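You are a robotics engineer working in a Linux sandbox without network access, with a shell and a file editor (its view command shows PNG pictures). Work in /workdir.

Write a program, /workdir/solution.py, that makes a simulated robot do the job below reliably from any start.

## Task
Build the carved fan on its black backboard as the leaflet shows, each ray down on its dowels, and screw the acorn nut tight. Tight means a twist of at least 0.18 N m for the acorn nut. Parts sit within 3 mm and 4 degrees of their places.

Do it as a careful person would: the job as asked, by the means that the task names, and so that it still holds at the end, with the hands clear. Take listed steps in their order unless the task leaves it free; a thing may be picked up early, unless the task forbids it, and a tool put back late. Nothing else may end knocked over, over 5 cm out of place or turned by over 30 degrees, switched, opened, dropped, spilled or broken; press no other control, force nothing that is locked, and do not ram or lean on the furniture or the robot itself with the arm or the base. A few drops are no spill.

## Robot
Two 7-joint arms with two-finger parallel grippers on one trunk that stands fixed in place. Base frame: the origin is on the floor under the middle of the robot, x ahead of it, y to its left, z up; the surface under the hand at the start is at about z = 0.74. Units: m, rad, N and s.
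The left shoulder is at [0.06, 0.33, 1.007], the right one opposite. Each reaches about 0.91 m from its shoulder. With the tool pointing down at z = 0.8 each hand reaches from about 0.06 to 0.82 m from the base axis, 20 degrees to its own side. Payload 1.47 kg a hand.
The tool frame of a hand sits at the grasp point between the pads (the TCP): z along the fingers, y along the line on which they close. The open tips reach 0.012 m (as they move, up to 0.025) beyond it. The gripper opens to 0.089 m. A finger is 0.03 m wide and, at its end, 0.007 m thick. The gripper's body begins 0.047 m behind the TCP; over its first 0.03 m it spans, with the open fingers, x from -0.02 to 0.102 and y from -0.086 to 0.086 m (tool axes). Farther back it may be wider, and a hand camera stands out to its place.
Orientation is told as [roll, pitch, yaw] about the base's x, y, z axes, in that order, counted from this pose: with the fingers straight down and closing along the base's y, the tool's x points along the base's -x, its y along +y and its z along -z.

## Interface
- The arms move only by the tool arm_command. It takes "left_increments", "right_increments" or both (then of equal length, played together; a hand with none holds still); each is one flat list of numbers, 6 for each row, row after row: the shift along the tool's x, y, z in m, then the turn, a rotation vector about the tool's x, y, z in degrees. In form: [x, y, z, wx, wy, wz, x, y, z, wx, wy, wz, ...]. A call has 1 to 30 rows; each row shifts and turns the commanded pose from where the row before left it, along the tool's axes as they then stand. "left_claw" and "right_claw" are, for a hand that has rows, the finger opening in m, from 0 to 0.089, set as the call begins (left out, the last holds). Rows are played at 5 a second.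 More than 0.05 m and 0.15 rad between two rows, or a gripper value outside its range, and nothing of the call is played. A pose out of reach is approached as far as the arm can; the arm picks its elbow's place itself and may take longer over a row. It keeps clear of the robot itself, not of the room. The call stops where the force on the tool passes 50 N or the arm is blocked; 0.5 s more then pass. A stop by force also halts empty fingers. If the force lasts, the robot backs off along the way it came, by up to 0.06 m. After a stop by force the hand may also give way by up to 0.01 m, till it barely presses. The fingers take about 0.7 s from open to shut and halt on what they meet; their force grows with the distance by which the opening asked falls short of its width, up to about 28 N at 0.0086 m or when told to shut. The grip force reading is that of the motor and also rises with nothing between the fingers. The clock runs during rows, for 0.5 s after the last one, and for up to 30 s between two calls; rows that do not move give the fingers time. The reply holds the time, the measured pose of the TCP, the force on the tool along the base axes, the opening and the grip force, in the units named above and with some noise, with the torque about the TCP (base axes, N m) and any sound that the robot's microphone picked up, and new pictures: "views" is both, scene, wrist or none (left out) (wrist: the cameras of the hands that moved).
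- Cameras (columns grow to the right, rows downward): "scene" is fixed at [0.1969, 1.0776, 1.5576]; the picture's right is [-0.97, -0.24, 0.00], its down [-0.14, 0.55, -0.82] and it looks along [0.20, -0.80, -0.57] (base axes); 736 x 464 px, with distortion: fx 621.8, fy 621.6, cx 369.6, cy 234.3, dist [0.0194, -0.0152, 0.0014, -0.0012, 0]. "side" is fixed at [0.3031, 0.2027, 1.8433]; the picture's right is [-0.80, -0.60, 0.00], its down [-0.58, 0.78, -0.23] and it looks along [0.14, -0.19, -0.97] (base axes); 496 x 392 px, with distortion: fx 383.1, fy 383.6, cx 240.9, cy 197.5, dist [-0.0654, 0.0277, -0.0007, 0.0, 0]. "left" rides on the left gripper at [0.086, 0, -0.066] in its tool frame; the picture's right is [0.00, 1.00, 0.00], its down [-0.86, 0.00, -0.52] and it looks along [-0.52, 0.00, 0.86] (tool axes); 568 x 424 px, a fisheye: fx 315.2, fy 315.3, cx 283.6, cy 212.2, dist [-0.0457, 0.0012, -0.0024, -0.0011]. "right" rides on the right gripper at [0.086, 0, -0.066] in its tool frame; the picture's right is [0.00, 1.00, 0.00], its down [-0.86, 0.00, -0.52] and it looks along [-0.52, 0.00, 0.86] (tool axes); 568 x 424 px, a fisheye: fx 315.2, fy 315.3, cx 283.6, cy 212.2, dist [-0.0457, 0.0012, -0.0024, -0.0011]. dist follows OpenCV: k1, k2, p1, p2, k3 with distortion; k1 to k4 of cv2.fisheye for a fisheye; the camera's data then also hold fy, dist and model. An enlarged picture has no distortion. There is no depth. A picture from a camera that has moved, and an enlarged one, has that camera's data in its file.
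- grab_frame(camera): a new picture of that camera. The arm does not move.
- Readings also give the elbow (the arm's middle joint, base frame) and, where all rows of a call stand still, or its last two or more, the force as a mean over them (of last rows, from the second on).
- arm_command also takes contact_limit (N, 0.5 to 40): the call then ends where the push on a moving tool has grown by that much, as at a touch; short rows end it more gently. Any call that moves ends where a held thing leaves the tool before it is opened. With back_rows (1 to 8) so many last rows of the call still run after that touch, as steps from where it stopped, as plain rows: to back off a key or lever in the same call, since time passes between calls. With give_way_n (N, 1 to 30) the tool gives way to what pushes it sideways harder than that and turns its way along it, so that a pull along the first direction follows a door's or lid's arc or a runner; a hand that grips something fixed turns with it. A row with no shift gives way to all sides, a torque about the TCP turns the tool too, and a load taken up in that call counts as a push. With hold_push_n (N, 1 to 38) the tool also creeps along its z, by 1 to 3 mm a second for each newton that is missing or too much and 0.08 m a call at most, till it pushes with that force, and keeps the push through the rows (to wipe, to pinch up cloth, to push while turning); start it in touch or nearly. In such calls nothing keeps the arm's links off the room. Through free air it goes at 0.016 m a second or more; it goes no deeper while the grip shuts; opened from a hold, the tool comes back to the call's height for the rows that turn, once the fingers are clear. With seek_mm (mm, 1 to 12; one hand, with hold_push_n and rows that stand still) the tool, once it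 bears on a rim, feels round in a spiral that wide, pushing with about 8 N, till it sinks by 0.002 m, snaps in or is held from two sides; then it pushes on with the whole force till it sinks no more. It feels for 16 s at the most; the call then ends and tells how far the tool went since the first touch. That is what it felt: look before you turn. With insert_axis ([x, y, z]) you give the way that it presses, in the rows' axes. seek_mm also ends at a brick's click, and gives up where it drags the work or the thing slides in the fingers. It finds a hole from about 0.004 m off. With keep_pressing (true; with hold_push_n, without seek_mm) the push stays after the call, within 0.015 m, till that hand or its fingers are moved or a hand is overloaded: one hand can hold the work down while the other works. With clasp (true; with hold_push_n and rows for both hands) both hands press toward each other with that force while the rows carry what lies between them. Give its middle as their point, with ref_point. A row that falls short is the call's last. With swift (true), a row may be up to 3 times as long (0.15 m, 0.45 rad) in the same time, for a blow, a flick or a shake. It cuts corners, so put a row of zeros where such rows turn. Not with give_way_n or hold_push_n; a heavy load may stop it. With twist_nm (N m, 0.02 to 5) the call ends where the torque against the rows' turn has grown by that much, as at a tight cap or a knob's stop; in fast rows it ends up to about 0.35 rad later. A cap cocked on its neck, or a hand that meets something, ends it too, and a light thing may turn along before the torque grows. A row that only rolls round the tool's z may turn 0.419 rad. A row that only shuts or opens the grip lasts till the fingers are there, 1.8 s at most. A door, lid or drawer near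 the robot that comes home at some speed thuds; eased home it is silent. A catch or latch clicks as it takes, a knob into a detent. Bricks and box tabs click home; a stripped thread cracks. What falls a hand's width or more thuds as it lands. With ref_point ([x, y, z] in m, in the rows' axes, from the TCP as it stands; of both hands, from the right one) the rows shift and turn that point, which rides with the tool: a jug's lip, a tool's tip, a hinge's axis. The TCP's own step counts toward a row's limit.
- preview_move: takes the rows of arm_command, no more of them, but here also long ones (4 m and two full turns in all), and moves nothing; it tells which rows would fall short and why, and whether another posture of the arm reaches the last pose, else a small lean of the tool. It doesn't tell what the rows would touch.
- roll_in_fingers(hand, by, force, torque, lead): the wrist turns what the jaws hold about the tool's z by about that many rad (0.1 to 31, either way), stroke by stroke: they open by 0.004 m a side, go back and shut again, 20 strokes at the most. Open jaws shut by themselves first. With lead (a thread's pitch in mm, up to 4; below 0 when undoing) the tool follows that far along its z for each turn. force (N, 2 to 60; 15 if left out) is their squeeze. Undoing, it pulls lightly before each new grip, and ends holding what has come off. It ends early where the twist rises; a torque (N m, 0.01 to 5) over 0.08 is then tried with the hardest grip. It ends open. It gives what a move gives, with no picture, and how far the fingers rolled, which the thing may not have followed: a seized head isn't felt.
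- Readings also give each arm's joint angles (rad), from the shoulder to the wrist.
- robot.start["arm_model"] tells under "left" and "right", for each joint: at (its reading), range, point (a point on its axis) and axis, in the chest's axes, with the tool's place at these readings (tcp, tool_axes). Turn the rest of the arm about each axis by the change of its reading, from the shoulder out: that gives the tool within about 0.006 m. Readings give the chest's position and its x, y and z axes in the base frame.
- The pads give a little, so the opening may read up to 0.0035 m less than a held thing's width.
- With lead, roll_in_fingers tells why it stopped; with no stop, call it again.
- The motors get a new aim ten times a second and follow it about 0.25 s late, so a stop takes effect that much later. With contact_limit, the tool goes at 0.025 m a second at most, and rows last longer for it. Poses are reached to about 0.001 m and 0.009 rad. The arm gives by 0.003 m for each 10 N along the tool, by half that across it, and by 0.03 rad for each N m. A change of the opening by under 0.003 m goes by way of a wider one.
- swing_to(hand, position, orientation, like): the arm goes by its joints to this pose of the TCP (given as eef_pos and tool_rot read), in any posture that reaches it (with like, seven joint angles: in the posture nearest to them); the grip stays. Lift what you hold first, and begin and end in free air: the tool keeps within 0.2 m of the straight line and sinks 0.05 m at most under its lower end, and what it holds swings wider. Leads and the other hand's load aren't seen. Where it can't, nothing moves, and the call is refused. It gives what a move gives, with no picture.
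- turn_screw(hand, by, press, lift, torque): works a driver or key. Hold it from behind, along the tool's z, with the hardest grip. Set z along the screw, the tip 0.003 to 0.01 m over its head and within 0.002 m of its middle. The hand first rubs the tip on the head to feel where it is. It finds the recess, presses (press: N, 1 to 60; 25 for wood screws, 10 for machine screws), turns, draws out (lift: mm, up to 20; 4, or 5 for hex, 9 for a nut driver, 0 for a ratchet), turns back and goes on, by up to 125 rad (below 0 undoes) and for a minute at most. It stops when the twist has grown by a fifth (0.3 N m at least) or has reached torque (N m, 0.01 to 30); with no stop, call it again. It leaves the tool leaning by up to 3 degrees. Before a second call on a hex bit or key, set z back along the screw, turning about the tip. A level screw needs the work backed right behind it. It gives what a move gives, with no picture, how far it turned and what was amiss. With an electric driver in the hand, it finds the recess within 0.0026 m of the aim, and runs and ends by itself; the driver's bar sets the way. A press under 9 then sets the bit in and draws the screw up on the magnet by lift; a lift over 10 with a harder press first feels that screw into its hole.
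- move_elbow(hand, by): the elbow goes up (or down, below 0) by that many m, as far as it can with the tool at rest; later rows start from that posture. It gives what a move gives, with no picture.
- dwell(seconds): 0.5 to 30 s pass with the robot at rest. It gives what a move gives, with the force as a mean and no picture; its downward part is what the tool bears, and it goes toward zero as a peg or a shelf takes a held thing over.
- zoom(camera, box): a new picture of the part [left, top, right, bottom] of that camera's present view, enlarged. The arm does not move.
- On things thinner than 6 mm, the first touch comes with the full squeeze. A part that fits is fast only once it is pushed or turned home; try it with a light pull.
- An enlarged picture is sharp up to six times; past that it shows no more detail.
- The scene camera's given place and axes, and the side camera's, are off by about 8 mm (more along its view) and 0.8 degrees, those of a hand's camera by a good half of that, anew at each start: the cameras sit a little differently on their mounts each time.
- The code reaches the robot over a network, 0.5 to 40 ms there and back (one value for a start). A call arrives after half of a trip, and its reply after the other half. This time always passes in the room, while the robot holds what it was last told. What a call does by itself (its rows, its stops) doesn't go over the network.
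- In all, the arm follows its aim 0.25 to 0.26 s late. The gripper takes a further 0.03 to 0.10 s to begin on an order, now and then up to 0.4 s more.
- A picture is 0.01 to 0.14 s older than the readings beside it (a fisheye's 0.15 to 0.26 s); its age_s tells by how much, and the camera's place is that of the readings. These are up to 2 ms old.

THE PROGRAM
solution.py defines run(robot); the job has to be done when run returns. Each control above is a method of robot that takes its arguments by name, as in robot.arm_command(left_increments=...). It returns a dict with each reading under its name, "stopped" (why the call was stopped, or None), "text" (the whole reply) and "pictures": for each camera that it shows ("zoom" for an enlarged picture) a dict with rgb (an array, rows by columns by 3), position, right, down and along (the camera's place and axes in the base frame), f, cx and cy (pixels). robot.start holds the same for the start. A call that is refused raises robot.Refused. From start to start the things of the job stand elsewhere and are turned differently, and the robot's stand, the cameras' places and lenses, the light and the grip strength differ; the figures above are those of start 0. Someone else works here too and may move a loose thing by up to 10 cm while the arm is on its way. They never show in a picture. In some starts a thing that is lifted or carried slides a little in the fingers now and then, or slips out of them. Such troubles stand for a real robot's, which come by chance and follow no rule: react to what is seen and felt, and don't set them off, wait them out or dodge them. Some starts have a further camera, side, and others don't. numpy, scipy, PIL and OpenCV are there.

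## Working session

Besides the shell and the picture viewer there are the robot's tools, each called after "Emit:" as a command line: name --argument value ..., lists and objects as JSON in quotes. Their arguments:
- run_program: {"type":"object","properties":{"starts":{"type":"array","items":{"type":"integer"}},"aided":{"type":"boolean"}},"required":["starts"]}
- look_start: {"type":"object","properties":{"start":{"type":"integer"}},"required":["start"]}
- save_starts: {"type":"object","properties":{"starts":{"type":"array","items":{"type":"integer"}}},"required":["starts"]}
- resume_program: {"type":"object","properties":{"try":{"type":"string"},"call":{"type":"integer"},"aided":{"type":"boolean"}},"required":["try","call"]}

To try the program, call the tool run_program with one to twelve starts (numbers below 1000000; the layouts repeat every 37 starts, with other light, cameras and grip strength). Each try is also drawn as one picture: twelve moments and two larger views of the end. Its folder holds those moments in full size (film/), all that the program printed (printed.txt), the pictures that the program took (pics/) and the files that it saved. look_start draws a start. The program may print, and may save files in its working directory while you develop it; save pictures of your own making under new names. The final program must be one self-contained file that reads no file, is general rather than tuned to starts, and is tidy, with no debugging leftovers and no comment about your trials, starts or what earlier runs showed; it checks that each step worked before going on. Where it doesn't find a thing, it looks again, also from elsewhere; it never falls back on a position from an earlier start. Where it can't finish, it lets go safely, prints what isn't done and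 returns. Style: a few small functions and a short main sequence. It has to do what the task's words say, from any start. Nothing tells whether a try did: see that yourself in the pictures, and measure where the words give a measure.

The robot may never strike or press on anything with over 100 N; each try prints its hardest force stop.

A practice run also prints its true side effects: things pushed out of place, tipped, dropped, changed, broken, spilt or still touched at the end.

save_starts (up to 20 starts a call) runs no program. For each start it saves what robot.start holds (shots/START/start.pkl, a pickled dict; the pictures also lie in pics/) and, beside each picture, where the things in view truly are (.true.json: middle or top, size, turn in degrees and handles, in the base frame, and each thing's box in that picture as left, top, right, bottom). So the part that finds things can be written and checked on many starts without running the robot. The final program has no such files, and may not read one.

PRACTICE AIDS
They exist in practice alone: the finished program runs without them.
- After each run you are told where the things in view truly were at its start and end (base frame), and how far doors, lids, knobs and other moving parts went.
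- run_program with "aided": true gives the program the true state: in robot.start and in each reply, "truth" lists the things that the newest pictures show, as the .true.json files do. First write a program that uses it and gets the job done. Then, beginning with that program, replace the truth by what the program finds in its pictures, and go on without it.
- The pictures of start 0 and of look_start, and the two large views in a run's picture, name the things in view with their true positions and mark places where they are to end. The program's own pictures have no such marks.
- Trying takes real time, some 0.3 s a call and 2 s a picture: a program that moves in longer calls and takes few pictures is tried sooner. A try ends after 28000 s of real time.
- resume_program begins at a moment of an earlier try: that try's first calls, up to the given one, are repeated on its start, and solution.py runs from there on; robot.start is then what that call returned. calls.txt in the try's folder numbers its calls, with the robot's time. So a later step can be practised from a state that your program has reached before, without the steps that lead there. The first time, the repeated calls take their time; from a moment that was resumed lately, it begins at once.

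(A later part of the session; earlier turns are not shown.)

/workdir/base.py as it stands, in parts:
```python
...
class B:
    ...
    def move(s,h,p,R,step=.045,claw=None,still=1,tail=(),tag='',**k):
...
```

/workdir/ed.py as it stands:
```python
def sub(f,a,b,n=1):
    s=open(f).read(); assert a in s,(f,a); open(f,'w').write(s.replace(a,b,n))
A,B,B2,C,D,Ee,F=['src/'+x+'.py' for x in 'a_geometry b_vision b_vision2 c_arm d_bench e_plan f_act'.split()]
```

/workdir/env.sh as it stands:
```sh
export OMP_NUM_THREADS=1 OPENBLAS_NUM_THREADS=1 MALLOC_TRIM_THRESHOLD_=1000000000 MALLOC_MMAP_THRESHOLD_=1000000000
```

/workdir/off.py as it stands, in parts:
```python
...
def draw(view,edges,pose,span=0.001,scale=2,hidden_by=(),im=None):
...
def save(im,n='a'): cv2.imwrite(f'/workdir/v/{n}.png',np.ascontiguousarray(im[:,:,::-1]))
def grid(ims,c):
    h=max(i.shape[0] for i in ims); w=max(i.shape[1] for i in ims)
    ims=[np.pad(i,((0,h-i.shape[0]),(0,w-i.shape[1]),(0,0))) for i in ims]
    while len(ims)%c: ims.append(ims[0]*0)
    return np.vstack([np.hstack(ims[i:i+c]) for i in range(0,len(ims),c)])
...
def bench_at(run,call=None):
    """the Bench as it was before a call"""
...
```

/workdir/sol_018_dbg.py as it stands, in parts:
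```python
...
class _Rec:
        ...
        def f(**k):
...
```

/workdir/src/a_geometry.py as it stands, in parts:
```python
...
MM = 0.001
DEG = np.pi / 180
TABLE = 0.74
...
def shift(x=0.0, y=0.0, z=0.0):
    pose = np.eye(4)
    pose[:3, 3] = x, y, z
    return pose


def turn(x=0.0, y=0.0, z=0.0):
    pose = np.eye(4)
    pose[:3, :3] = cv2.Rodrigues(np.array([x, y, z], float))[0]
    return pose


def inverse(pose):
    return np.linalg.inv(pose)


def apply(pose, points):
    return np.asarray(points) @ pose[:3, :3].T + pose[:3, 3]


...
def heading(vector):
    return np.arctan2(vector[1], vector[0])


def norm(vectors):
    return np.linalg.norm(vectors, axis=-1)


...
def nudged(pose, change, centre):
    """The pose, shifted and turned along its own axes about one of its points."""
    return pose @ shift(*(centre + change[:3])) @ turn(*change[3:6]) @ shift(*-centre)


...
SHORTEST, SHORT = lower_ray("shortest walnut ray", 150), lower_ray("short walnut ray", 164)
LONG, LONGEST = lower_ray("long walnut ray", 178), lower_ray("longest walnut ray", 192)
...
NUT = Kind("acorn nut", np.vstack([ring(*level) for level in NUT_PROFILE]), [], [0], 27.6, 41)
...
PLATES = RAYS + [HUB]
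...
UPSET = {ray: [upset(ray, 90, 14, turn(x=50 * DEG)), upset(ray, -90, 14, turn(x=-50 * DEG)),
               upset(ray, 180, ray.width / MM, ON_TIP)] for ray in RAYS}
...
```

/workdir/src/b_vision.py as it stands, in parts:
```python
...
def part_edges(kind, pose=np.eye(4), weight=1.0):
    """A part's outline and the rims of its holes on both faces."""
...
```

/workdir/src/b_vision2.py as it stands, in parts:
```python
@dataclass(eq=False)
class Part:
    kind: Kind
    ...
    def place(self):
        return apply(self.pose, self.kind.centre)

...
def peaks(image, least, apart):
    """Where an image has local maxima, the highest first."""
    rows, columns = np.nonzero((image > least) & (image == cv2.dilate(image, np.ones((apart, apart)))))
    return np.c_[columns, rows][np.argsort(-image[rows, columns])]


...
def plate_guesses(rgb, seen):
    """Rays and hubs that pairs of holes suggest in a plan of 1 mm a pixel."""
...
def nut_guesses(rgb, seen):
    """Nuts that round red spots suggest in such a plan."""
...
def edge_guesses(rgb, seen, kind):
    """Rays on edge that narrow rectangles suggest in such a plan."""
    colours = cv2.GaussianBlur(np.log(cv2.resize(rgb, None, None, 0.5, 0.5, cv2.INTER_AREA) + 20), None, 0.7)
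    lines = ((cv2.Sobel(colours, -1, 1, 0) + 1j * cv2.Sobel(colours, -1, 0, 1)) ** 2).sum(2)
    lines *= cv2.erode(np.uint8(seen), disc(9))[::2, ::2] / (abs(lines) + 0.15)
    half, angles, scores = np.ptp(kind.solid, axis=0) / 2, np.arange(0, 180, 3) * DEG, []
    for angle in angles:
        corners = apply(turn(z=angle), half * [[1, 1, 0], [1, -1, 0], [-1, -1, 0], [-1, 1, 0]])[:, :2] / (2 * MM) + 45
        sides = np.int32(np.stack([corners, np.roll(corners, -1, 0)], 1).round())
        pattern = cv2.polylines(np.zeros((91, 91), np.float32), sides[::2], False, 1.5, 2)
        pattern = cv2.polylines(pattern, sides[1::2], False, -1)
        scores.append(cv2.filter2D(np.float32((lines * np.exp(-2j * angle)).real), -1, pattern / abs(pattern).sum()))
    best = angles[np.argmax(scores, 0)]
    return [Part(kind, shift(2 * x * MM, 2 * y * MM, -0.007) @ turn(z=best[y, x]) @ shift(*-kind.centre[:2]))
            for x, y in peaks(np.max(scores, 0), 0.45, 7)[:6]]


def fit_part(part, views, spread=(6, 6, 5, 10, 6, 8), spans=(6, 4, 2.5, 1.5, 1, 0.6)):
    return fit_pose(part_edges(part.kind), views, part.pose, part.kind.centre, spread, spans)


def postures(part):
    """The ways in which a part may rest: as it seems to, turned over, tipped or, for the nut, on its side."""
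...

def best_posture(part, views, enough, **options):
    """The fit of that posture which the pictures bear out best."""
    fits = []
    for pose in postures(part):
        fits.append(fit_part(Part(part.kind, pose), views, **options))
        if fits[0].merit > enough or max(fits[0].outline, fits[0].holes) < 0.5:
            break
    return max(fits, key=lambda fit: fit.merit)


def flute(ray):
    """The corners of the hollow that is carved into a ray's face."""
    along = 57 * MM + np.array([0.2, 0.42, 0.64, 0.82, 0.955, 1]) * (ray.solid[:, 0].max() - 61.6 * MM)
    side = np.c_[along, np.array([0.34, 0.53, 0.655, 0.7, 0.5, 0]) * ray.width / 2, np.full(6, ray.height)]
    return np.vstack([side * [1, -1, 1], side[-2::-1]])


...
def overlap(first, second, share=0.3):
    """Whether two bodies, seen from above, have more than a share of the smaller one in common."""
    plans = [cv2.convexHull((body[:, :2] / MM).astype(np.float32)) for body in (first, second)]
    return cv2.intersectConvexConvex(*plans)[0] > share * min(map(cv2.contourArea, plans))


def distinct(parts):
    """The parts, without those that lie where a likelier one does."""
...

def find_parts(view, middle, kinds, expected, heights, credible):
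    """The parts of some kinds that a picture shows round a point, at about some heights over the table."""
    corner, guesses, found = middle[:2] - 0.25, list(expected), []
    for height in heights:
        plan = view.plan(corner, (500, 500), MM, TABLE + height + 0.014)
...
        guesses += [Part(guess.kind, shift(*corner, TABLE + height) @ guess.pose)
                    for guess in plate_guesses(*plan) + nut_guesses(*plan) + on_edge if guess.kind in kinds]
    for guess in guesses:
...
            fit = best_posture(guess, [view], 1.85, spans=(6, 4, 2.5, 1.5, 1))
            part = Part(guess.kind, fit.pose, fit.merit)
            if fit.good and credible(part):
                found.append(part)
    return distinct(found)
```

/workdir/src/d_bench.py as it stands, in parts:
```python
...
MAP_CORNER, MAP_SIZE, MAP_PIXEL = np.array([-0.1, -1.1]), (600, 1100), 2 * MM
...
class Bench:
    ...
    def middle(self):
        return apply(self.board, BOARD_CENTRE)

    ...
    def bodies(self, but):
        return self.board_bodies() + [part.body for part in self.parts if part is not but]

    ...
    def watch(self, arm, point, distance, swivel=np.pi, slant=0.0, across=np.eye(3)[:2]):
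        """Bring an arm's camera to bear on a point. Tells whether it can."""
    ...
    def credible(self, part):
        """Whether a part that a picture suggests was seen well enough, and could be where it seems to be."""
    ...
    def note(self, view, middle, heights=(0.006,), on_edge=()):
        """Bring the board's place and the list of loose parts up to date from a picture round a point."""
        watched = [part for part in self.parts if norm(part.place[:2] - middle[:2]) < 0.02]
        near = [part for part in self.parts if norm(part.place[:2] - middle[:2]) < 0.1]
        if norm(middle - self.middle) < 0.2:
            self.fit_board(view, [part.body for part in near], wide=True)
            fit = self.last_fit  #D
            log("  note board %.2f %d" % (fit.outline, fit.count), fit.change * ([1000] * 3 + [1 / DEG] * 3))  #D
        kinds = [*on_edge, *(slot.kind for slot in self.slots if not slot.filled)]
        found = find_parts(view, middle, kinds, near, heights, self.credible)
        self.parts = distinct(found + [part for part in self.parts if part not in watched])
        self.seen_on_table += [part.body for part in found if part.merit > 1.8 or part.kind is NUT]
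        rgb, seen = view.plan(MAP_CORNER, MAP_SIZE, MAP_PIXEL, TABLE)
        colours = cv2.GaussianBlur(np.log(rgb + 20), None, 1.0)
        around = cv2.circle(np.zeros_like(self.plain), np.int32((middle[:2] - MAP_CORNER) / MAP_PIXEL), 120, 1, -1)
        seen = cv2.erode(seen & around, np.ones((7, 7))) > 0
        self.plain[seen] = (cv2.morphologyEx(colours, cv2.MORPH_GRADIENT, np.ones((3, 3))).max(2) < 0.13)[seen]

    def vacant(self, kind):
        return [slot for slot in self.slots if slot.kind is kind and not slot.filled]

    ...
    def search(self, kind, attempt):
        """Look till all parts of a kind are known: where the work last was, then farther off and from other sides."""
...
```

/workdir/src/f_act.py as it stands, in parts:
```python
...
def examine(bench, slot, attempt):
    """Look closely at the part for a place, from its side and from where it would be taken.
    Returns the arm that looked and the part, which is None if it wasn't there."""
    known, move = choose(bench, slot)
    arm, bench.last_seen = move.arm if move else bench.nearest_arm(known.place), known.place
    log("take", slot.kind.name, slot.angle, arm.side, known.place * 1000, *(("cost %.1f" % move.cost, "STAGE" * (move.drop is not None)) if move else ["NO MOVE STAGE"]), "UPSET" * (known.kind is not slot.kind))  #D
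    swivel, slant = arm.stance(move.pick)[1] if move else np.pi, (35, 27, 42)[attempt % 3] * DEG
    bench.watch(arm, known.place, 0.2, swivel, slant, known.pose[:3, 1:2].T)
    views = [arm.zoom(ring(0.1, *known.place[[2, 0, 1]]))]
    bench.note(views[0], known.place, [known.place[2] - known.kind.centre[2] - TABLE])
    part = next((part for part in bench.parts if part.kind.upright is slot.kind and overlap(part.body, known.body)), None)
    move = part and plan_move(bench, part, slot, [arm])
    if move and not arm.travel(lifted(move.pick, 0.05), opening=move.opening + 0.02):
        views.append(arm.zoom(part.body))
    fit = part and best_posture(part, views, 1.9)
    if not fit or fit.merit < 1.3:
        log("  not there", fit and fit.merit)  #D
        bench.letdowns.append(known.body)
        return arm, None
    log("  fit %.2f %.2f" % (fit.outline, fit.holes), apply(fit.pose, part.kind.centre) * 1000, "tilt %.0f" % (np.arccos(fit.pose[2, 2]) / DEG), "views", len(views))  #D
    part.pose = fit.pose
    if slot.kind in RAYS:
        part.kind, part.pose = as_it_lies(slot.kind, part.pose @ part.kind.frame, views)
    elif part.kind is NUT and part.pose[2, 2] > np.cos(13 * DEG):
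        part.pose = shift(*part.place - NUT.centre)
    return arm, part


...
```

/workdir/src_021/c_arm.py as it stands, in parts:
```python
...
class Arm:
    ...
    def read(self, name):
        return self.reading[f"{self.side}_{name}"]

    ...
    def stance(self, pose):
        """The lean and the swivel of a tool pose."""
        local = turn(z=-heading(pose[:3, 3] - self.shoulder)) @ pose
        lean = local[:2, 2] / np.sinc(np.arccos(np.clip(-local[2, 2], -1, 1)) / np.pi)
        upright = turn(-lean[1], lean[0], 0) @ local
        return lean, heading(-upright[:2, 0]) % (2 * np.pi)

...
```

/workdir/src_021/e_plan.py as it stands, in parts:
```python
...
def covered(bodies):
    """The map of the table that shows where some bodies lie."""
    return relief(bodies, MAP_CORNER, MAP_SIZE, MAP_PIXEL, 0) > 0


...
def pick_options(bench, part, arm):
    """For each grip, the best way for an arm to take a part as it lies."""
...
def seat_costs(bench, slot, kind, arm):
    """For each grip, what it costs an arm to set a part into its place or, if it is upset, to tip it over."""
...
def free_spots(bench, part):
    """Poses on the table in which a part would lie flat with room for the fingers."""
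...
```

View /workdir/v/a.png

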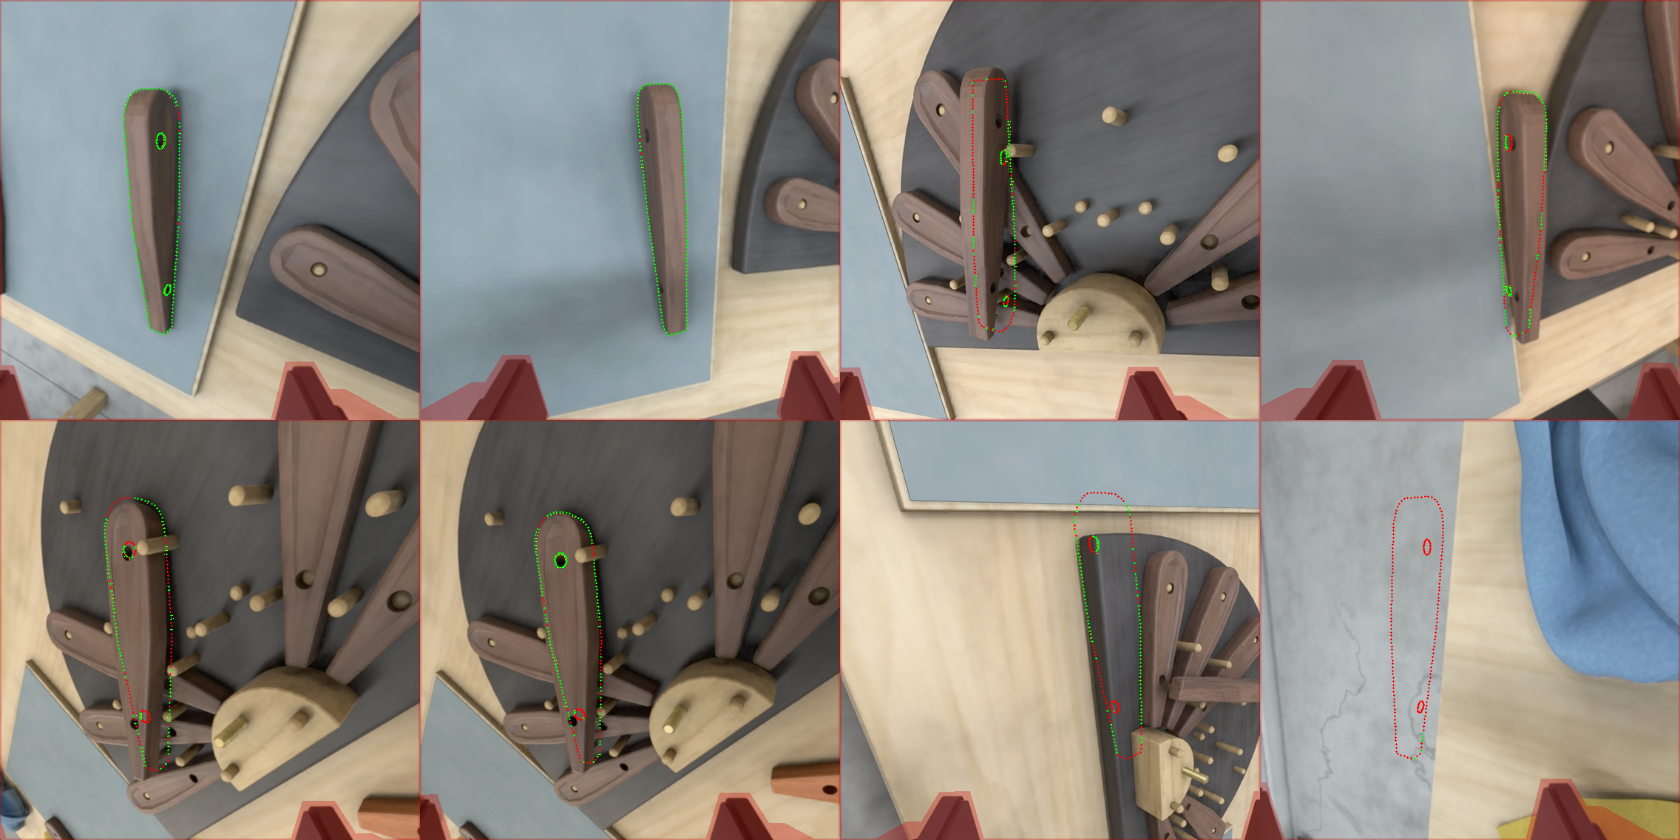

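```bash
cd /workdir && . env.sh && cat > t_x.py <<'E'
exec(open('off.py').read())
ims=[]
def hop(part,views,seed,tries=60,enough=1.8):
    rng=np.random.default_rng(seed); best=best_posture(part,views,enough,spans=(6,4,2.5,1.5,1)); n=0
    for n in range(tries):
        if best.merit>enough: break
        base=Part(part.kind,best.pose if n%2 else part.pose)
        P=postures(base); pose=P[rng.integers(len(P))] if n%4!=1 else base.pose
        pose=nudged(pose,rng.normal(size=6)*np.r_[np.array([2,4,7])*MM,np.array([8,5,1.5])*DEG],part.kind.centre)
        fit=fit_part(Part(part.kind,pose),views,spans=(6,4,2.5,1.5,1))
        best=max(best,fit,key=lambda f:f.merit)
    return best,n
for run,i in (('021_start12',245),('021_start12',287),('021_start3',329),('021_start14',300),('021_start11',253),('021_start11',259),('021_start3',339),('021_start12',356)):
    b,C,view=bench_at(run,i); v=view(i); known=[p for p in b.parts if p.kind.upright is LONG][0]
    t=time.time(); R_=[hop(known,[v],s) for s in range(4)]
    print(run,i,['%.2f/%.2f n%d %s'%(f.outline,f.holes,n,np.round(apply(f.pose,known.kind.centre)*1000)) for f,n in R_],'%.0fs'%(time.time()-t))
    ims.append(cv2.resize(draw(v,part_edges(known.kind),R_[0][0].pose,scale=1),(420,420)))
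save(grid(ims,4))
E
python t_x.py
```

```text
021_start12 245 ['0.94/0.93 n6 [632. 145. 760.]', '0.95/0.93 n14 [632. 145. 760.]', '0.94/0.93 n4 [632. 145. 760.]', '0.86/0.63 n59 [632. 145. 760.]'] 3s
021_start12 287 ['0.96/0.55 n59 [633. 143. 759.]', '0.97/0.55 n59 [633. 143. 759.]', '0.97/0.55 n59 [632. 144. 761.]', '0.96/0.90 n59 [633. 144. 760.]'] 6s
021_start3 329 ['0.84/1.00 n54 [692. 177. 788.]', '0.85/1.00 n8 [692. 177. 788.]', '0.75/0.55 n59 [691. 175. 773.]', '0.85/1.00 n10 [692. 177. 788.]'] 4s
021_start14 300 ['0.92/0.95 n50 [665. 241. 758.]', '0.94/0.95 n34 [665. 241. 758.]', '0.82/0.67 n59 [665. 242. 758.]', '0.94/0.95 n9 [665. 241. 758.]'] 4s
021_start11 253 ['0.90/0.96 n4 [600.  53. 781.]', '0.90/1.00 n2 [599.  54. 781.]', '0.91/1.00 n6 [599.  54. 781.]', '0.93/1.00 n24 [599.  54. 781.]'] 2s
021_start11 259 ['0.90/1.00 n6 [599.  53. 781.]', '0.90/1.00 n2 [599.  53. 781.]', '0.90/1.00 n2 [599.  53. 781.]', '0.91/1.00 n24 [599.  53. 781.]'] 1s
021_start3 339 ['0.67/0.55 n59 [606. 228. 766.]', '0.70/0.55 n59 [590. 224. 782.]', '0.70/0.55 n59 [600. 225. 773.]', '0.76/0.55 n59 [588. 223. 786.]'] 6s
021_start12 356 ['0.52/0.55 n59 [757. 541. 743.]', '0.53/0.55 n59 [768. 533. 758.]', '0.53/0.55 n59 [769. 529. 764.]', '0.52/0.55 n59 [769. 528. 768.]'] 5s
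```

View /workdir/v/a.png

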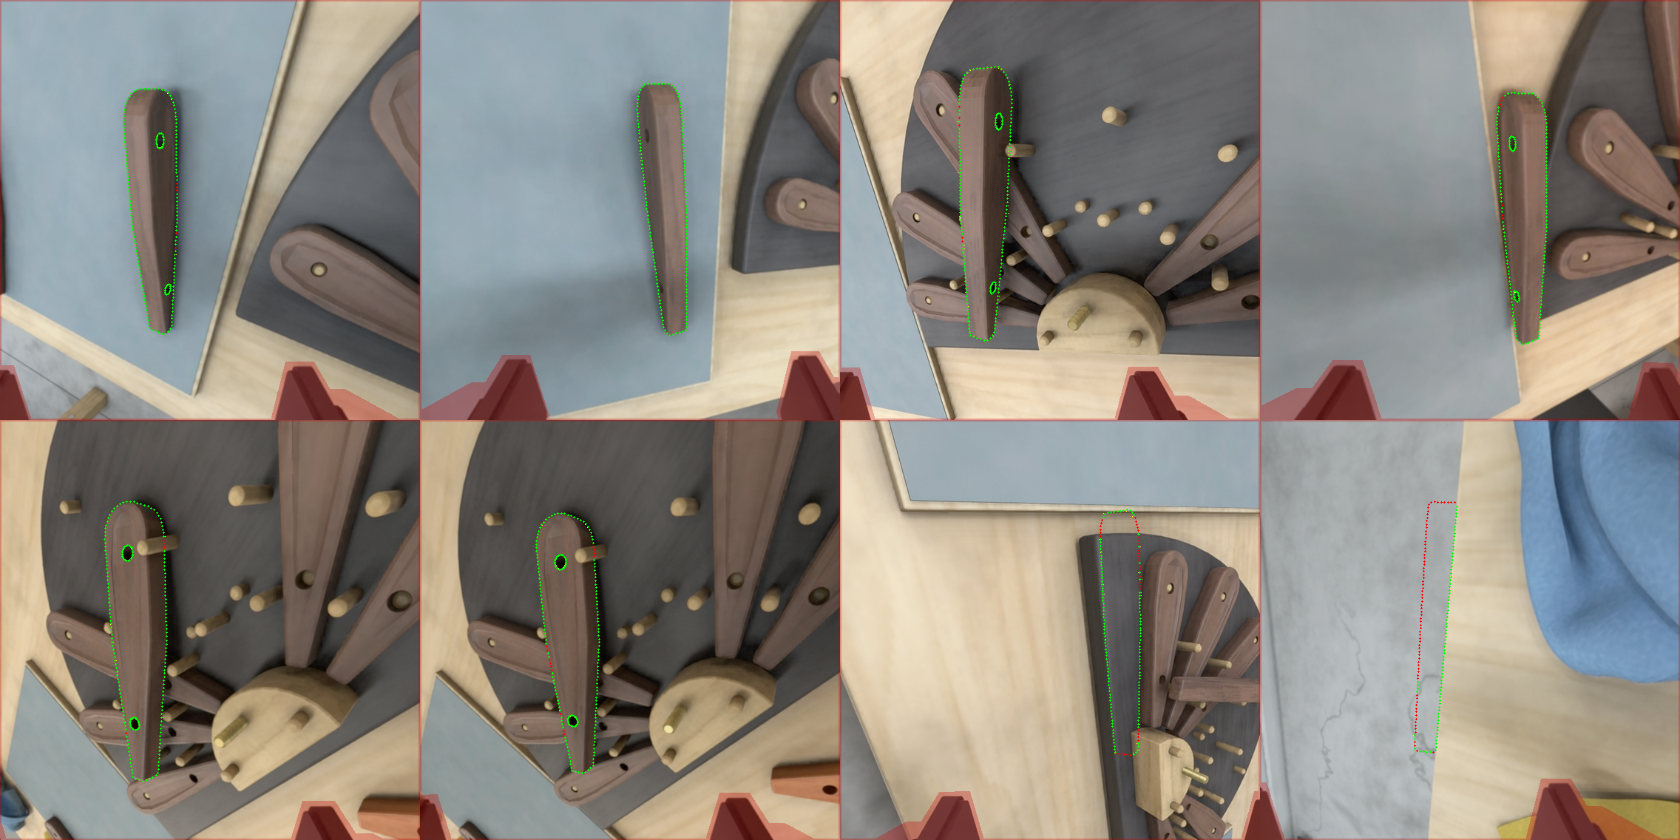

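```bash
cd /workdir && . env.sh && python - <<'E'
exec(open('ed.py').read())
s=open(B2).read()
a=s.index('def best_posture'); b=s.index('def flute')
s=s[:a]+'''def best_fit(part, views, rounds):
    """The best of many fits: from each posture of a part, in later rounds from poses scattered round them."""
    best, chance = fit_part(part, views), np.random.default_rng(0)
    for count in range(rounds):
        for pose in postures(Part(part.kind, best.pose) if count % 2 else part):
            if best.merit > (1.45 if part.kind is NUT else 1.85):
                return best
            pose = nudged(pose, chance.normal(size=6) * SCATTER * (count > 0), part.kind.centre)
            best = max(best, fit_part(Part(part.kind, pose), views), key=lambda fit: fit.merit)
    return best


'''+s[b:]
a=s.index('def find_parts')
s=s[:a]+'''def find_parts(view, middle, kinds, heights, expected, credible):
    """The parts of some kinds that a picture shows round a point, at about some heights over the table."""
    corner, guesses, found = middle[:2] - 0.25, list(expected), []
    for height in heights:
        plan = view.plan(corner, (500, 500), MM, TABLE + height + 0.014)
        on_edge = [guess for kind in kinds if kind.upright is not kind for guess in edge_guesses(*plan, kind)]
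        guesses += [Part(guess.kind, shift(*corner, TABLE + height) @ guess.pose)
                    for guess in plate_guesses(*plan) + nut_guesses(*plan) + on_edge if guess.kind in kinds]
    for guess in guesses:
        if not any(other.merit > 1.85 and overlap(guess.body, other.body) for other in found):
            fit = fit_part(guess, [view])
            if guess in expected or max(fit.outline, fit.holes) > 0.5:
                fit = best_fit(guess, [view], 24 if guess in expected else ROUNDS)
            part = Part(guess.kind, fit.pose, fit.merit)
            if fit.good and credible(part):
                found.append(part)
    return distinct(found)


ROUNDS=1
'''
s=s.replace('@dataclass(eq=False)\nclass Part:','SCATTER = np.array([2 * MM, 4 * MM, 7 * MM, 8 * DEG, 5 * DEG, 1.5 * DEG])\n\n\n@dataclass(eq=False)\nclass Part:')
s=s.replace('''    best = angles[np.argmax(scores, 0)]
''','''    best, woody = angles[np.argmax(scores, 0)], colours[..., 0] > colours[..., 2] + 0.05
''').replace('peaks(np.max(scores, 0), 0.45, 7)','peaks(np.max(scores, 0) * woody, 0.45, 7)')
open(B2,'w').write(s)
sub(D,'''        near = [part for part in self.parts if norm(part.place[:2] - middle[:2]) < 0.1]
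''','')
sub(D,'[part.body for part in near], wide=True','[part.body for part in self.parts], wide=True')
sub(D,'find_parts(view, middle, kinds, near, heights, self.credible)','find_parts(view, middle, kinds, heights, watched, self.credible)')
sub(F,'best_posture(part, views, 1.9)','best_fit(part, views, 24)')
sub(F,'''    swivel, slant = arm.stance(move.pick)[1] if move else np.pi, (35, 27, 42)[attempt % 3] * DEG
    bench.watch(arm, known.place, 0.2, swivel, slant, known.pose[:3, 1:2].T)
''','''    slant = ((42, 50) if known.kind.width < 0.02 else (8, 22))[attempt % 2] * DEG
    bench.watch(arm, known.place, 0.21, arm.stance(move.pick)[1] if move else np.pi, slant, known.pose[:3, 1:2].T)
''')
E
cat > t_rec.py <<'E'
"""first search view after each drop: is the dropped part found, and which phantoms are"""
exec(open('off.py').read())
import re
ROUNDS=int(sys.argv[1]); K={k.name:k for k in PLATES+[NUT]}
for d in sorted(sum((glob.glob(f'runs/{r}_start*') for r in sys.argv[2:]),[])):
    run=d.split('/')[1]; L=open(d+'/log.txt').read().split('\n'); out=[]
    for n,l in enumerate(L):
        if 'DROP' not in l: continue
        name=re.search(r'DROP (.*?) \d',l)[1]; kind=K[name]
        s=next((x for x in L[n:] if '  search' in x),None)
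        if not s: continue
        i=int(s.split()[0][1:])
        fits=[x for x in L[n:] if '  fit ' in x][:1]
        b,C,view=bench_at(run,i); v=view(i); old=list(b.parts)
        t=time.time(); mid=np.r_[apply(inverse(v.pose@turn()),[0,0,0])[:2]*0,0]
        ray=v.pose[:3,:3]@[0,-np.sin(12*DEG),np.cos(12*DEG)]; mid=v.pose[:3,3]+ray*(TABLE-v.pose[2,3])/ray[2]
        _log=log; log=lambda *a:None
        b.note(v,mid,(0.006, 0.028, 0.048) if norm(mid - b.middle) < 0.3 else (0.006,),UPSET.get(kind,[])[:1])
        log=_log
        new=[p for p in b.parts if not any(norm(p.place-o.place)<.015 and p.kind is o.kind for o in old)]
        print(run[-8:],i,name[:14],'%.0fs'%(time.time()-t),fits and re.search(r'\[.*?\]',fits[0])[0],'|',' '.join('%s%s%s %.2f'%('' if p.kind.upright is kind else p.kind.name,'E'*(p.kind.upright is not p.kind),np.round(p.place*1000).astype(int),p.merit) for p in new),flush=True)
E
(python t_rec.py 1 021 020 > v/rec1.txt &  python t_rec.py 3 021 020 > v/rec3.txt; wait); wc -l v/rec*.txt; paste -d'\n' v/rec1.txt v/rec3.txt | cut -c1-170 | head -30
```

```text
Still running in the background as job /tmp/bash_jobs.1000/63a7351a8dc3 (pid 6327).
```

```bash
cd /workdir; wc -l v/rec*.txt; paste -d'\n' v/rec1.txt v/rec3.txt | cut -c1-150 | awk 'NR%2==1{a=$0;next}{sub(/.*\|/,"");print a,"  ||",$0}' | sed 's/_start//; s/walnut/w/; s/  */ /g'
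```

```text
  64 v/rec1.txt
  28 v/rec3.txt
  92 total
11 55 shortest walnu 32s [561.8 156.9 766. ] | [562 158 764] 1.87 || [562 158 762] 1.88
11 84 shortest walnu 22s [609.2 241.1 755.4] | [610 242 755] 1.95 || [610 242 755] 1.95
11 114 short w r 7s [747. 319.4 746. ] | [748 320 746] 2.00 || [748 320 746] 2.00
11 144 short w r 28s [427.7 139.2 751.7] | [429 140 751] 1.99 || [429 140 751] 1.99
11 174 long w ra 21s [576.2 138.9 780.1] | [576 140 776] 1.92 acorn nut[516 314 806] 1.45 || [576 140 776] 1.92 acorn nut[515 316 803] 1.48
11 203 long w ra 18s [583.8 37.9 787.3] | [584 37 780] 1.92 || [584 37 780] 1.92
11 234 longest w 7s [540.9 396.3 755. ] | [541 397 753] 1.93 || [541 397 753] 1.93
11 265 short lime ray 21s [ 591.4 -136.5 769.9] | [ 592 -137 764] 1.90 || [ 592 -137 764] 1.90
11 295 short lime ray 23s [ 574.3 -158.5 762.4] | [ 575 -159 759] 1.93 || [ 575 -159 759] 1.93
11 331 middle cherry 15s [413.6 -23.9 746.3] | [415 -23 747] 2.00 || [415 -23 747] 2.00 [ 478 -220 789] 1.49
11 362 middle cherry 11s [ 490.4 -157.1 755.4] | [ 489 -156 756] 1.88 || [ 489 -156 756] 1.88
11 517 long lime ray 15s [ 505.3 -203.6 755.5] | [ 505 -203 756] 1.83 || [ 505 -203 756] 1.83
11 548 hub 0s [ 604.6 -358.3 755.5] | [ 605 -357 753] 1.89 || [ 605 -357 753] 1.89
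11 577 acorn nut 7s [ 659.6 -173.8 766.2] | [ 660 -173 762] 1.55 || [ 660 -173 762] 1.55
12 59 shortest walnu 26s [702.4 121.8 756.2] | [703 124 753] 1.72 || [703 122 754] 1.75
12 88 shortest walnu 19s [ 536.5 -101.1 746.3] | [ 537 -100 749] 1.99 || [ 537 -100 749] 1.99
12 152 short w r 22s [732. 217.4 755.4] | [732 218 756] 1.87 || [732 218 756] 1.87
12 185 short w r 27s [583.4 121.8 755.1] | [584 122 756] 1.75 || [584 122 756] 1.75
12 215 long w ra 22s [586.9 249.1 755.7] | [630 114 755] 1.79 || [630 114 756] 1.81
12 255 long w ra 22s [642.4 207.1 756.2] | [644 209 754] 1.52 || [644 209 753] 1.56
12 310 longest w 17s [569.4 182. 755.3] | [570 183 755] 1.83 || [570 183 755] 1.83
12 343 short lime ray 22s [ 799. -196.7 746.6] | [ 800 -196 745] 1.68 || [ 800 -196 744] 1.85
12 371 short lime ray 19s [ 622.2 -273. 754.9] | [ 623 -273 754] 1.91 || [ 623 -273 754] 1.91
12 401 middle cherry 12s [ 589. -307.2 755.5] | [ 590 -306 753] 1.88 || [ 590 -306 753] 1.88 E[ 632 -164 789] 1.44
12 429 middle cherry 11s [ 540.8 -180.4 746.3] | [ 542 -179 744] 1.94 || [ 542 -179 744] 1.94
12 475 long lime ray 15s [ 586.1 -422. 755.8] | E[ 665 -228 756] 1.43 || E[ 661 -230 750] 1.53
12 580 long lime ray 17s [] | E[ 667 -236 754] 1.55 E[543 -58 751] 1.53 || E[ 667 -236 754] 1.55 E[544 -59 752] 1.54
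14 55 shortest walnu 25s [679.4 219. 766.8] | [680 219 763] 1.86 || [680 219 763] 1.86 E[586 254 772] 1.40
14 83 shortest walnu 31s [684.1 132.6 771.3] | [685 133 770] 1.65 || 
14 280 short w r 36s [769.7 280.2 755.6] | [771 281 755] 1.77 || 
03 58 shortest walnu 31s [681.4 258.5 766.8] | [682 259 763] 1.84 || 
03 88 shortest walnu 32s [729.6 297.4 754.5] | [731 298 753] 1.96 || 
03 146 short w r 23s [591.4 315.5 754.7] | [592 316 755] 1.91 || 
03 176 short w r 31s [717.3 195.9 776.2] | [718 196 772] 1.93 || 
03 267 long w ra 4s [588.3 440.6 754.8] | [589 441 755] 1.85 || 
03 295 long w ra 25s [691.5 149.5 785.6] | [692 150 782] 1.51 || 
03 334 longest w 17s [691.9 366.5 755.4] | [693 367 755] 1.97 || 
03 373 short lime ray 21s [673.5 52.8 785.8] | [674 53 786] 1.93 || 
03 402 short lime ray 22s [699.3 -73.4 756.5] | [699 -72 759] 1.79 || 
03 434 middle cherry 19s [688.1 101.3 785.2] | [688 101 783] 1.99 E[694 169 797] 1.57 || 
03 597 middle cherry 17s [557.7 54.2 745.7] | [558 54 746] 1.97 || 
03 787 long lime ray 13s [616.5 -88.6 755.6] | [618 -88 755] 1.64 || 
06 58 shortest walnu 18s [708.1 365. 754.5] | [709 366 755] 1.92 || 
06 86 shortest walnu 25s [698.1 233.4 774.5] | [699 233 769] 1.96 acorn nut[550 82 804] 1.43 || 
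06 115 short w r 21s [602.4 337.2 754.8] | [604 338 755] 1.95 || 
06 159 short w r 22s [724. 201.4 775.4] | [725 202 769] 1.91 || 
06 191 long w ra 15s [605.8 370. 754.5] | [604 422 755] 1.96 || 
06 228 long w ra 18s [668.8 231.8 780.8] | [669 232 779] 1.91 || 
06 257 longest w 4s [620. 434.5 754. ] | [621 436 751] 1.90 || 
06 286 short lime ray 3s [ 564. -319.8 747.1] | [ 565 -319 745] 2.00 || 
06 317 short lime ray 24s [524.4 78.3 746.1] | [659 192 802] 1.52 E[671 -80 759] 1.52 || 
06 546 middle cherry 18s [496.2 154.2 746.3] | [498 155 747] 1.92 || 
06 590 middle cherry 20s [538.8 243.6 746.1] | [539 245 746] 1.98 || 
06 621 long lime ray 19s [570.3 -19.5 752.8] | [571 -19 752] 1.87 || 
06 656 long lime ray 3s [ 606.3 -176.8 755.4] | [ 607 -176 755] 2.00 || 
06 686 hub 2s [ 739.2 -192. 755.6] | [ 740 -190 754] 1.89 || 
06 729 acorn nut 6s [562.4 10.2 753.3] | [564 13 756] 1.55 || 
11 56 shortest walnu 27s [552.7 175.4 766. ] | [553 176 766] 1.90 || 
11 92 shortest walnu 31s [603.2 207.5 759.3] | [603 208 757] 1.84 || 
11 123 short w r 6s [767.9 329.8 746.4] | [769 330 746] 1.97 || 
11 154 short w r 26s [431.9 143.8 751.3] | [434 144 752] 1.99 || 
11 185 long w ra 24s [570.6 157.1 780.3] | [571 158 777] 1.78 || 
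11 215 long w ra 22s [597.9 51.5 781.8] | [599 52 772] 1.72 || 
12 60 shortest walnu 29s [712.2 100.6 762.4] | [713 100 767] 1.76 || 
```

```bash
cd /workdir && kill -- -$(cat /tmp/bash_jobs.1000/63a7351a8dc3/pid); . env.sh && python - <<'E'
exec(open('ed.py').read())
sub(B2,'else ROUNDS)','else 1)')
sub(B2,'ROUNDS=1\n','')
E
tail -c 300 src/b_vision2.py | cat -A | tail -5
cat > t_x.py <<'E'
exec(open('off.py').read())
b,C,view=bench_at('021_start6',173)
p=[p for p in b.parts if p.kind.upright is SHORT][0]; slot=b.vacant(SHORT)[0]
print(p.kind is SHORT, p.place, heading(p.pose[:2,0])/DEG, [a.side for a in b.ready])
for a in b.ready:
    t=time.time(); m=pick_options(b,p,a); print(a.side,sum(np.isfinite(x.cost) for x in m),min(x.cost for x in m),np.isfinite(seat_costs(b,slot,p.kind,a)).sum(),time.time()-t,(p.place-a.shoulder))
print(len(free_spots(b,p)))
E
python t_x.py; sed -n '/#140 DROP/,/#173/p' runs/021_start6/log.txt | cut -c1-150
```

```text
            if fit.good and credible(part):$
                found.append(part)$
    return distinct(found)$
$
$
False [ 0.83 -0.02  0.75] 78.2533041306807 ['left', 'right']
left 0 inf 5 0.3019063472747803 [ 0.77 -0.35 -0.26]
right 8 4.603849910118879 5 0.25099730491638184 [ 0.77  0.31 -0.26]
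4
#140 DROP short walnut ray 0.663 [39.2 11.5 73.6]
#142   LOST [657.  141.6 833.7] 0.000
#146   note board 0.74 701 [ 0.   0.3 -1.  -0.1 -0.1  0. ]
#146   search short walnut ray [0.7 0.1 0.7] []
#148   note board 0.74 695 [ 0.1  0.2 -1.3 -0.1 -0.1 -0. ]
#148   search short walnut ray [0.6 0.1 0.7] [('[652.6 150.3 779. ]', '1.42')]
#148 take short walnut ray -52 left [652.6 150.3 779. ] cost 2.7  UPSET
#150   note board 0.83 601 [-0.4 -0.2 -0.8 -0.   0.  -0. ]
#152   fit 0.96 1.00 [652.5 148.3 788.5] tilt 37 views 2
#154   down [-0.   0.5 -0.6] 
#155   grip 14.2 pitch 0  cost 1.5 open 26  UPSET
#158   put down [844.3 -11.7 755.2] 0.014
#163   search short walnut ray [ 0.8 -0.   0.7] [('[833.7 -15.  746.1]', '1.88')]
#163 take short walnut ray -52 right [833.7 -15.  746.1] NO MOVE STAGE 
#165   note board 1.00 20 [-0.4 -3.4  0.1 -0.  -0.   0.7]
#167   fit 0.99 0.87 [833.4 -15.8 747.2] tilt 0 views 2
#167   face 0.45
#170   search short walnut ray [ 0.8 -0.   0.7] [('[834.3 -15.7 746.6]', '2.00')]
#170 take short walnut ray -52 right [834.3 -15.7 746.6] NO MOVE STAGE UPSET
#172   fit 1.00 1.00 [833.4 -15.7 747.1] tilt 1 views 1
#172   face 0.31
#175   search short walnut ray [ 0.8 -0.   0.7] [('[834.  -15.1 746.3]', '1.99')]
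#175 take short walnut ray -52 right [834.  -15.1 746.3] NO MOVE STAGE UPSET
#177   note board 0.89 51 [-0.7 -3.  -0.6  0.1  0.1  0.7]
#177   fit 1.00 0.94 [833.3 -15.5 746.3] tilt 0 views 1
#177   face 0.63
#180   note board 0.71 507 [ 0.   0.1 -0.3  0.1  0.1  0.1]
#180   search short walnut ray [ 0.8 -0.   0.7] [('[833.3 -15.3 746. ]', '2.00')]
#180 take short walnut ray -52 right [833.3 -15.3 746. ] NO MOVE STAGE UPSET
#182   note board 1.00 20 [ 0.4 -0.5  0.1 -0.  -0.  -0. ]
#182   fit 1.00 1.00 [833.5 -15.6 747.1] tilt 1 views 1
#182   face 0.27
#185   note board 0.84 657 [ 1.2 -0.4 -0.2  0.  -0.  -0.1]
#185   search short walnut ray [ 0.8 -0.   0.7] [('[834.6 -15.7 746.1]', '1.88')]
#185 take short walnut ray -52 right [834.6 -15.7 746.1] NO MOVE STAGE UPSET
#187   note board 1.00 21 [-0.9 -0.   0.  -0.  -0.   0. ]
#187   fit 1.00 1.00 [833.3 -15.5 747. ] tilt 1 views 1
#187   face 0.25
#190   note board 0.86 814 [-0.7  0.5 -0.4  0.  -0.   0. ]
#190   search short walnut ray [ 0.8 -0.   0.7] [('[833.8 -15.1 746.1]', '2.00')]
#190 take short walnut ray -52 right [833.8 -15.1 746.1] NO MOVE STAGE UPSET
#192   note board 0.92 54 [-0.1 -0.4 -0.5  0.1  0.1 -0. ]
#192   fit 0.99 0.94 [833.7 -15.7 746.5] tilt 0 views 1
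#192   face 0.60
#195   note board 0.70 504 [-0.6  0.4 -0.5  0.1  0.1  0.1]
#195   search short walnut ray [ 0.8 -0.   0.7] [('[833.  -15.3 746.3]', '2.00')]
#195 take short walnut ray -52 right [833.  -15.3 746.3] NO MOVE STAGE UPSET
#197   note board 1.00 21 [ 0.5 -0.2  0.1 -0.  -0.  -0. ]
#197   fit 0.99 1.00 [833.3 -15.3 747.2] tilt 1 views 1
#197   face 0.26
#200   note board 0.84 657 [ 1.4 -0.4 -0.  -0.  -0.  -0.1]
#200   search short walnut ray [ 0.8 -0.   0.7] [('[834.4 -15.6 746.8]', '1.91')]
#200 take short walnut ray -52 right [834.4 -15.6 746.8] NO MOVE STAGE UPSET
#202   note board 1.00 21 [-1.1 -0.2  0.1 -0.  -0.   0.1]
#202   fit 1.00 1.00 [833.2 -15.5 747.4] tilt 1 views 1
#202   face 0.31
#205   note board 0.86 813 [-0.9  0.5 -0.6  0.1 -0.   0. ]
#205   search short walnut ray [ 0.8 -0.   0.7] [('[833.8 -15.  746.1]', '2.00')]
#205 take short walnut ray -52 right [833.8 -15.  746.1] NO MOVE STAGE UPSET
#207   note board 0.97 56 [-0.1 -0.4 -0.5  0.1  0.1 -0. ]
#207   fit 1.00 0.94 [833.6 -15.5 746.3] tilt 0 views 1
#207   face 0.59
#210   note board 0.72 507 [-0.4  0.2 -0.4  0.1  0.1  0.1]
#210   search short walnut ray [ 0.8 -0.   0.7] [('[833.3 -15.2 745. ]', '1.97')]
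#210 take short walnut ray -52 right [833.3 -15.2 745. ] NO MOVE STAGE UPSET
#212   note board 1.00 21 [ 0.5 -0.5  0.1 -0.  -0.  -0.1]
#212   fit 0.99 1.00 [833.3 -15.6 747.1] tilt 1 views 1
#212   face 0.35
#215   note board 0.84 654 [ 1.3 -0.4 -0.2 -0.  -0.  -0.1]
#215   search short walnut ray [ 0.8 -0.   0.7] [('[834.5 -15.6 745.9]', '1.91')]
#215 take short walnut ray -52 right [834.5 -15.6 745.9] NO MOVE STAGE UPSET
#217   note board 1.00 21 [-0.7  0.1  0.1 -0.  -0.   0. ]
#217   fit 0.99 1.00 [833.4 -15.4 747.2] tilt 1 views 1
#217   face 0.30
#220   note board 0.86 823 [-0.5  0.6 -0.2  0.  -0.1 -0. ]
#220   search short walnut ray [ 0.8 -0.   0.7] [('[834.1 -15.  746.3]', '2.00')]
#220 take short walnut ray -52 right [834.1 -15.  746.3] NO MOVE STAGE UPSET
#222   note board 0.91 53 [-0.5 -0.3 -0.5  0.1  0.1 -0. ]
#222   fit 1.00 0.96 [833.4 -15.4 746.4] tilt 0 views 1
#222   face 0.54
#225   note board 0.70 496 [-0.4  0.2 -0.6  0.1  0.1  0.2]
#225   search short walnut ray [ 0.8 -0.   0.7] [('[833.1 -14.9 745.8]', '2.00')]
#225 take short walnut ray -52 right [833.1 -14.9 745.8] NO MOVE STAGE UPSET
#227   note board 1.00 21 [ 0.6 -0.7  0.1 -0.  -0.   0. ]
#227   fit 0.99 1.00 [833.5 -15.5 747.2] tilt 1 views 1
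#227   face 0.30
#230   note board 0.83 653 [ 1.4 -0.5 -0.3  0.  -0.  -0.1]
#230   search short walnut ray [ 0.8 -0.   0.7] [('[834.6 -15.4 746. ]', '1.93')]
#230 take short walnut ray -52 right [834.6 -15.4 746. ] NO MOVE STAGE UPSET
#232   note board 1.00 21 [-1.2 -0.3  0.2 -0.  -0.   0.1]
#232   fit 0.99 1.00 [833.1 -15.6 747.3] tilt 1 views 1
#232   face 0.26
#235   note board 0.87 820 [-0.4  0.3 -0.6  0.1 -0.   0. ]
#235   search short walnut ray [ 0.8 -0.   0.7] [('[834.1 -15.2 746. ]', '2.00')]
#235 take short walnut ray -52 right [834.1 -15.2 746. ] NO MOVE STAGE UPSET
#237   note board 0.97 56 [-0.4 -0.3 -0.6  0.1  0.1 -0. ]
#237   fit 1.00 0.92 [833.7 -15.6 746.3] tilt 0 views 1
#237   face 0.59
#240   note board 0.70 490 [-0.5  0.5 -0.6  0.1  0.   0.1]
#240   search short walnut ray [ 0.8 -0.   0.7] [('[833.2 -14.9 745.2]', '2.00')]
#240 take short walnut ray -52 right [833.2 -14.9 745.2] NO MOVE STAGE UPSET
#242   note board 1.00 21 [ 0.3 -0.6  0.1 -0.  -0.   0. ]
#242   fit 0.99 1.00 [833.2 -15.4 747.2] tilt 1 views 1
#242   face 0.29
#245   note board 0.81 642 [ 1.4 -0.3 -0.1  0.  -0.  -0.1]
#245   search short walnut ray [ 0.8 -0.   0.7] [('[834.7 -15.3 745.9]', '1.84')]
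#245 take short walnut ray -52 right [834.7 -15.3 745.9] NO MOVE STAGE UPSET
#247   note board 1.00 20 [-1.  -0.5  0.1 -0.  -0.   0.1]
#247   fit 0.99 1.00 [833.3 -15.6 747.1] tilt 1 views 1
#247   face 0.28
#250   note board 0.87 818 [-0.7  0.4 -0.3  0.1  0.   0. ]
#250   search short walnut ray [ 0.8 -0.   0.7] [('[833.8 -14.9 746.4]', '2.00')]
#250 take short walnut ray -52 right [833.8 -14.9 746.4] NO MOVE STAGE UPSET
#252   note board 0.98 57 [-0.3 -0.8 -0.5  0.1  0.1 -0. ]
#252   fit 1.00 0.94 [833.6 -15.8 746.2] tilt 0 views 1
#252   face 0.58
#253 TROUBLE the short walnut ray could not be set in its place
```

```bash
cd /workdir && . env.sh && cat > t_map.py <<'E'
exec(open('off.py').read())
ims=[]
for a in sys.argv[1:]:
    run,call=a.split(':'); b,C,view=bench_at(run,int(call))
    im=np.dstack([b.plain*120]*3).astype(np.uint8); hull=covered([np.vstack(b.seen_on_table)]); im[hull,2]+=100
    im[covered(b.bodies(None))]=(200,60,60)
    p=Part(UPSET[LONG][2],shift()); S=free_spots(b,p); S2=free_spots(b,Part(LONG,shift()))
    for SS,k,c in ((S2,LONG,(255,255,0)),(S,p.kind,(0,255,0))):
        for s in SS: cv2.circle(im,tuple(((apply(s,k.centre)[:2]-MAP_CORNER)/MAP_PIXEL).astype(int)),1,c,-1)
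    for arm in b.arms: cv2.circle(im,tuple(((arm.shoulder[:2]-MAP_CORNER)/MAP_PIXEL).astype(int)),int(.7/MAP_PIXEL),(255,0,255),1)
    im=np.ascontiguousarray(im[150:950,170:600].transpose(1,0,2)[::-1,::-1]); cv2.putText(im,f'{a} {len(S)} {len(S2)}',(5,15),0,.5,(255,255,255)); ims.append(im)
save(grid(ims,2))
E
python t_map.py 021_start6:173 021_start3:50 021_start11:50 021_start12:50 021_start14:50 018_start30:50
```

```text
(no output)
```

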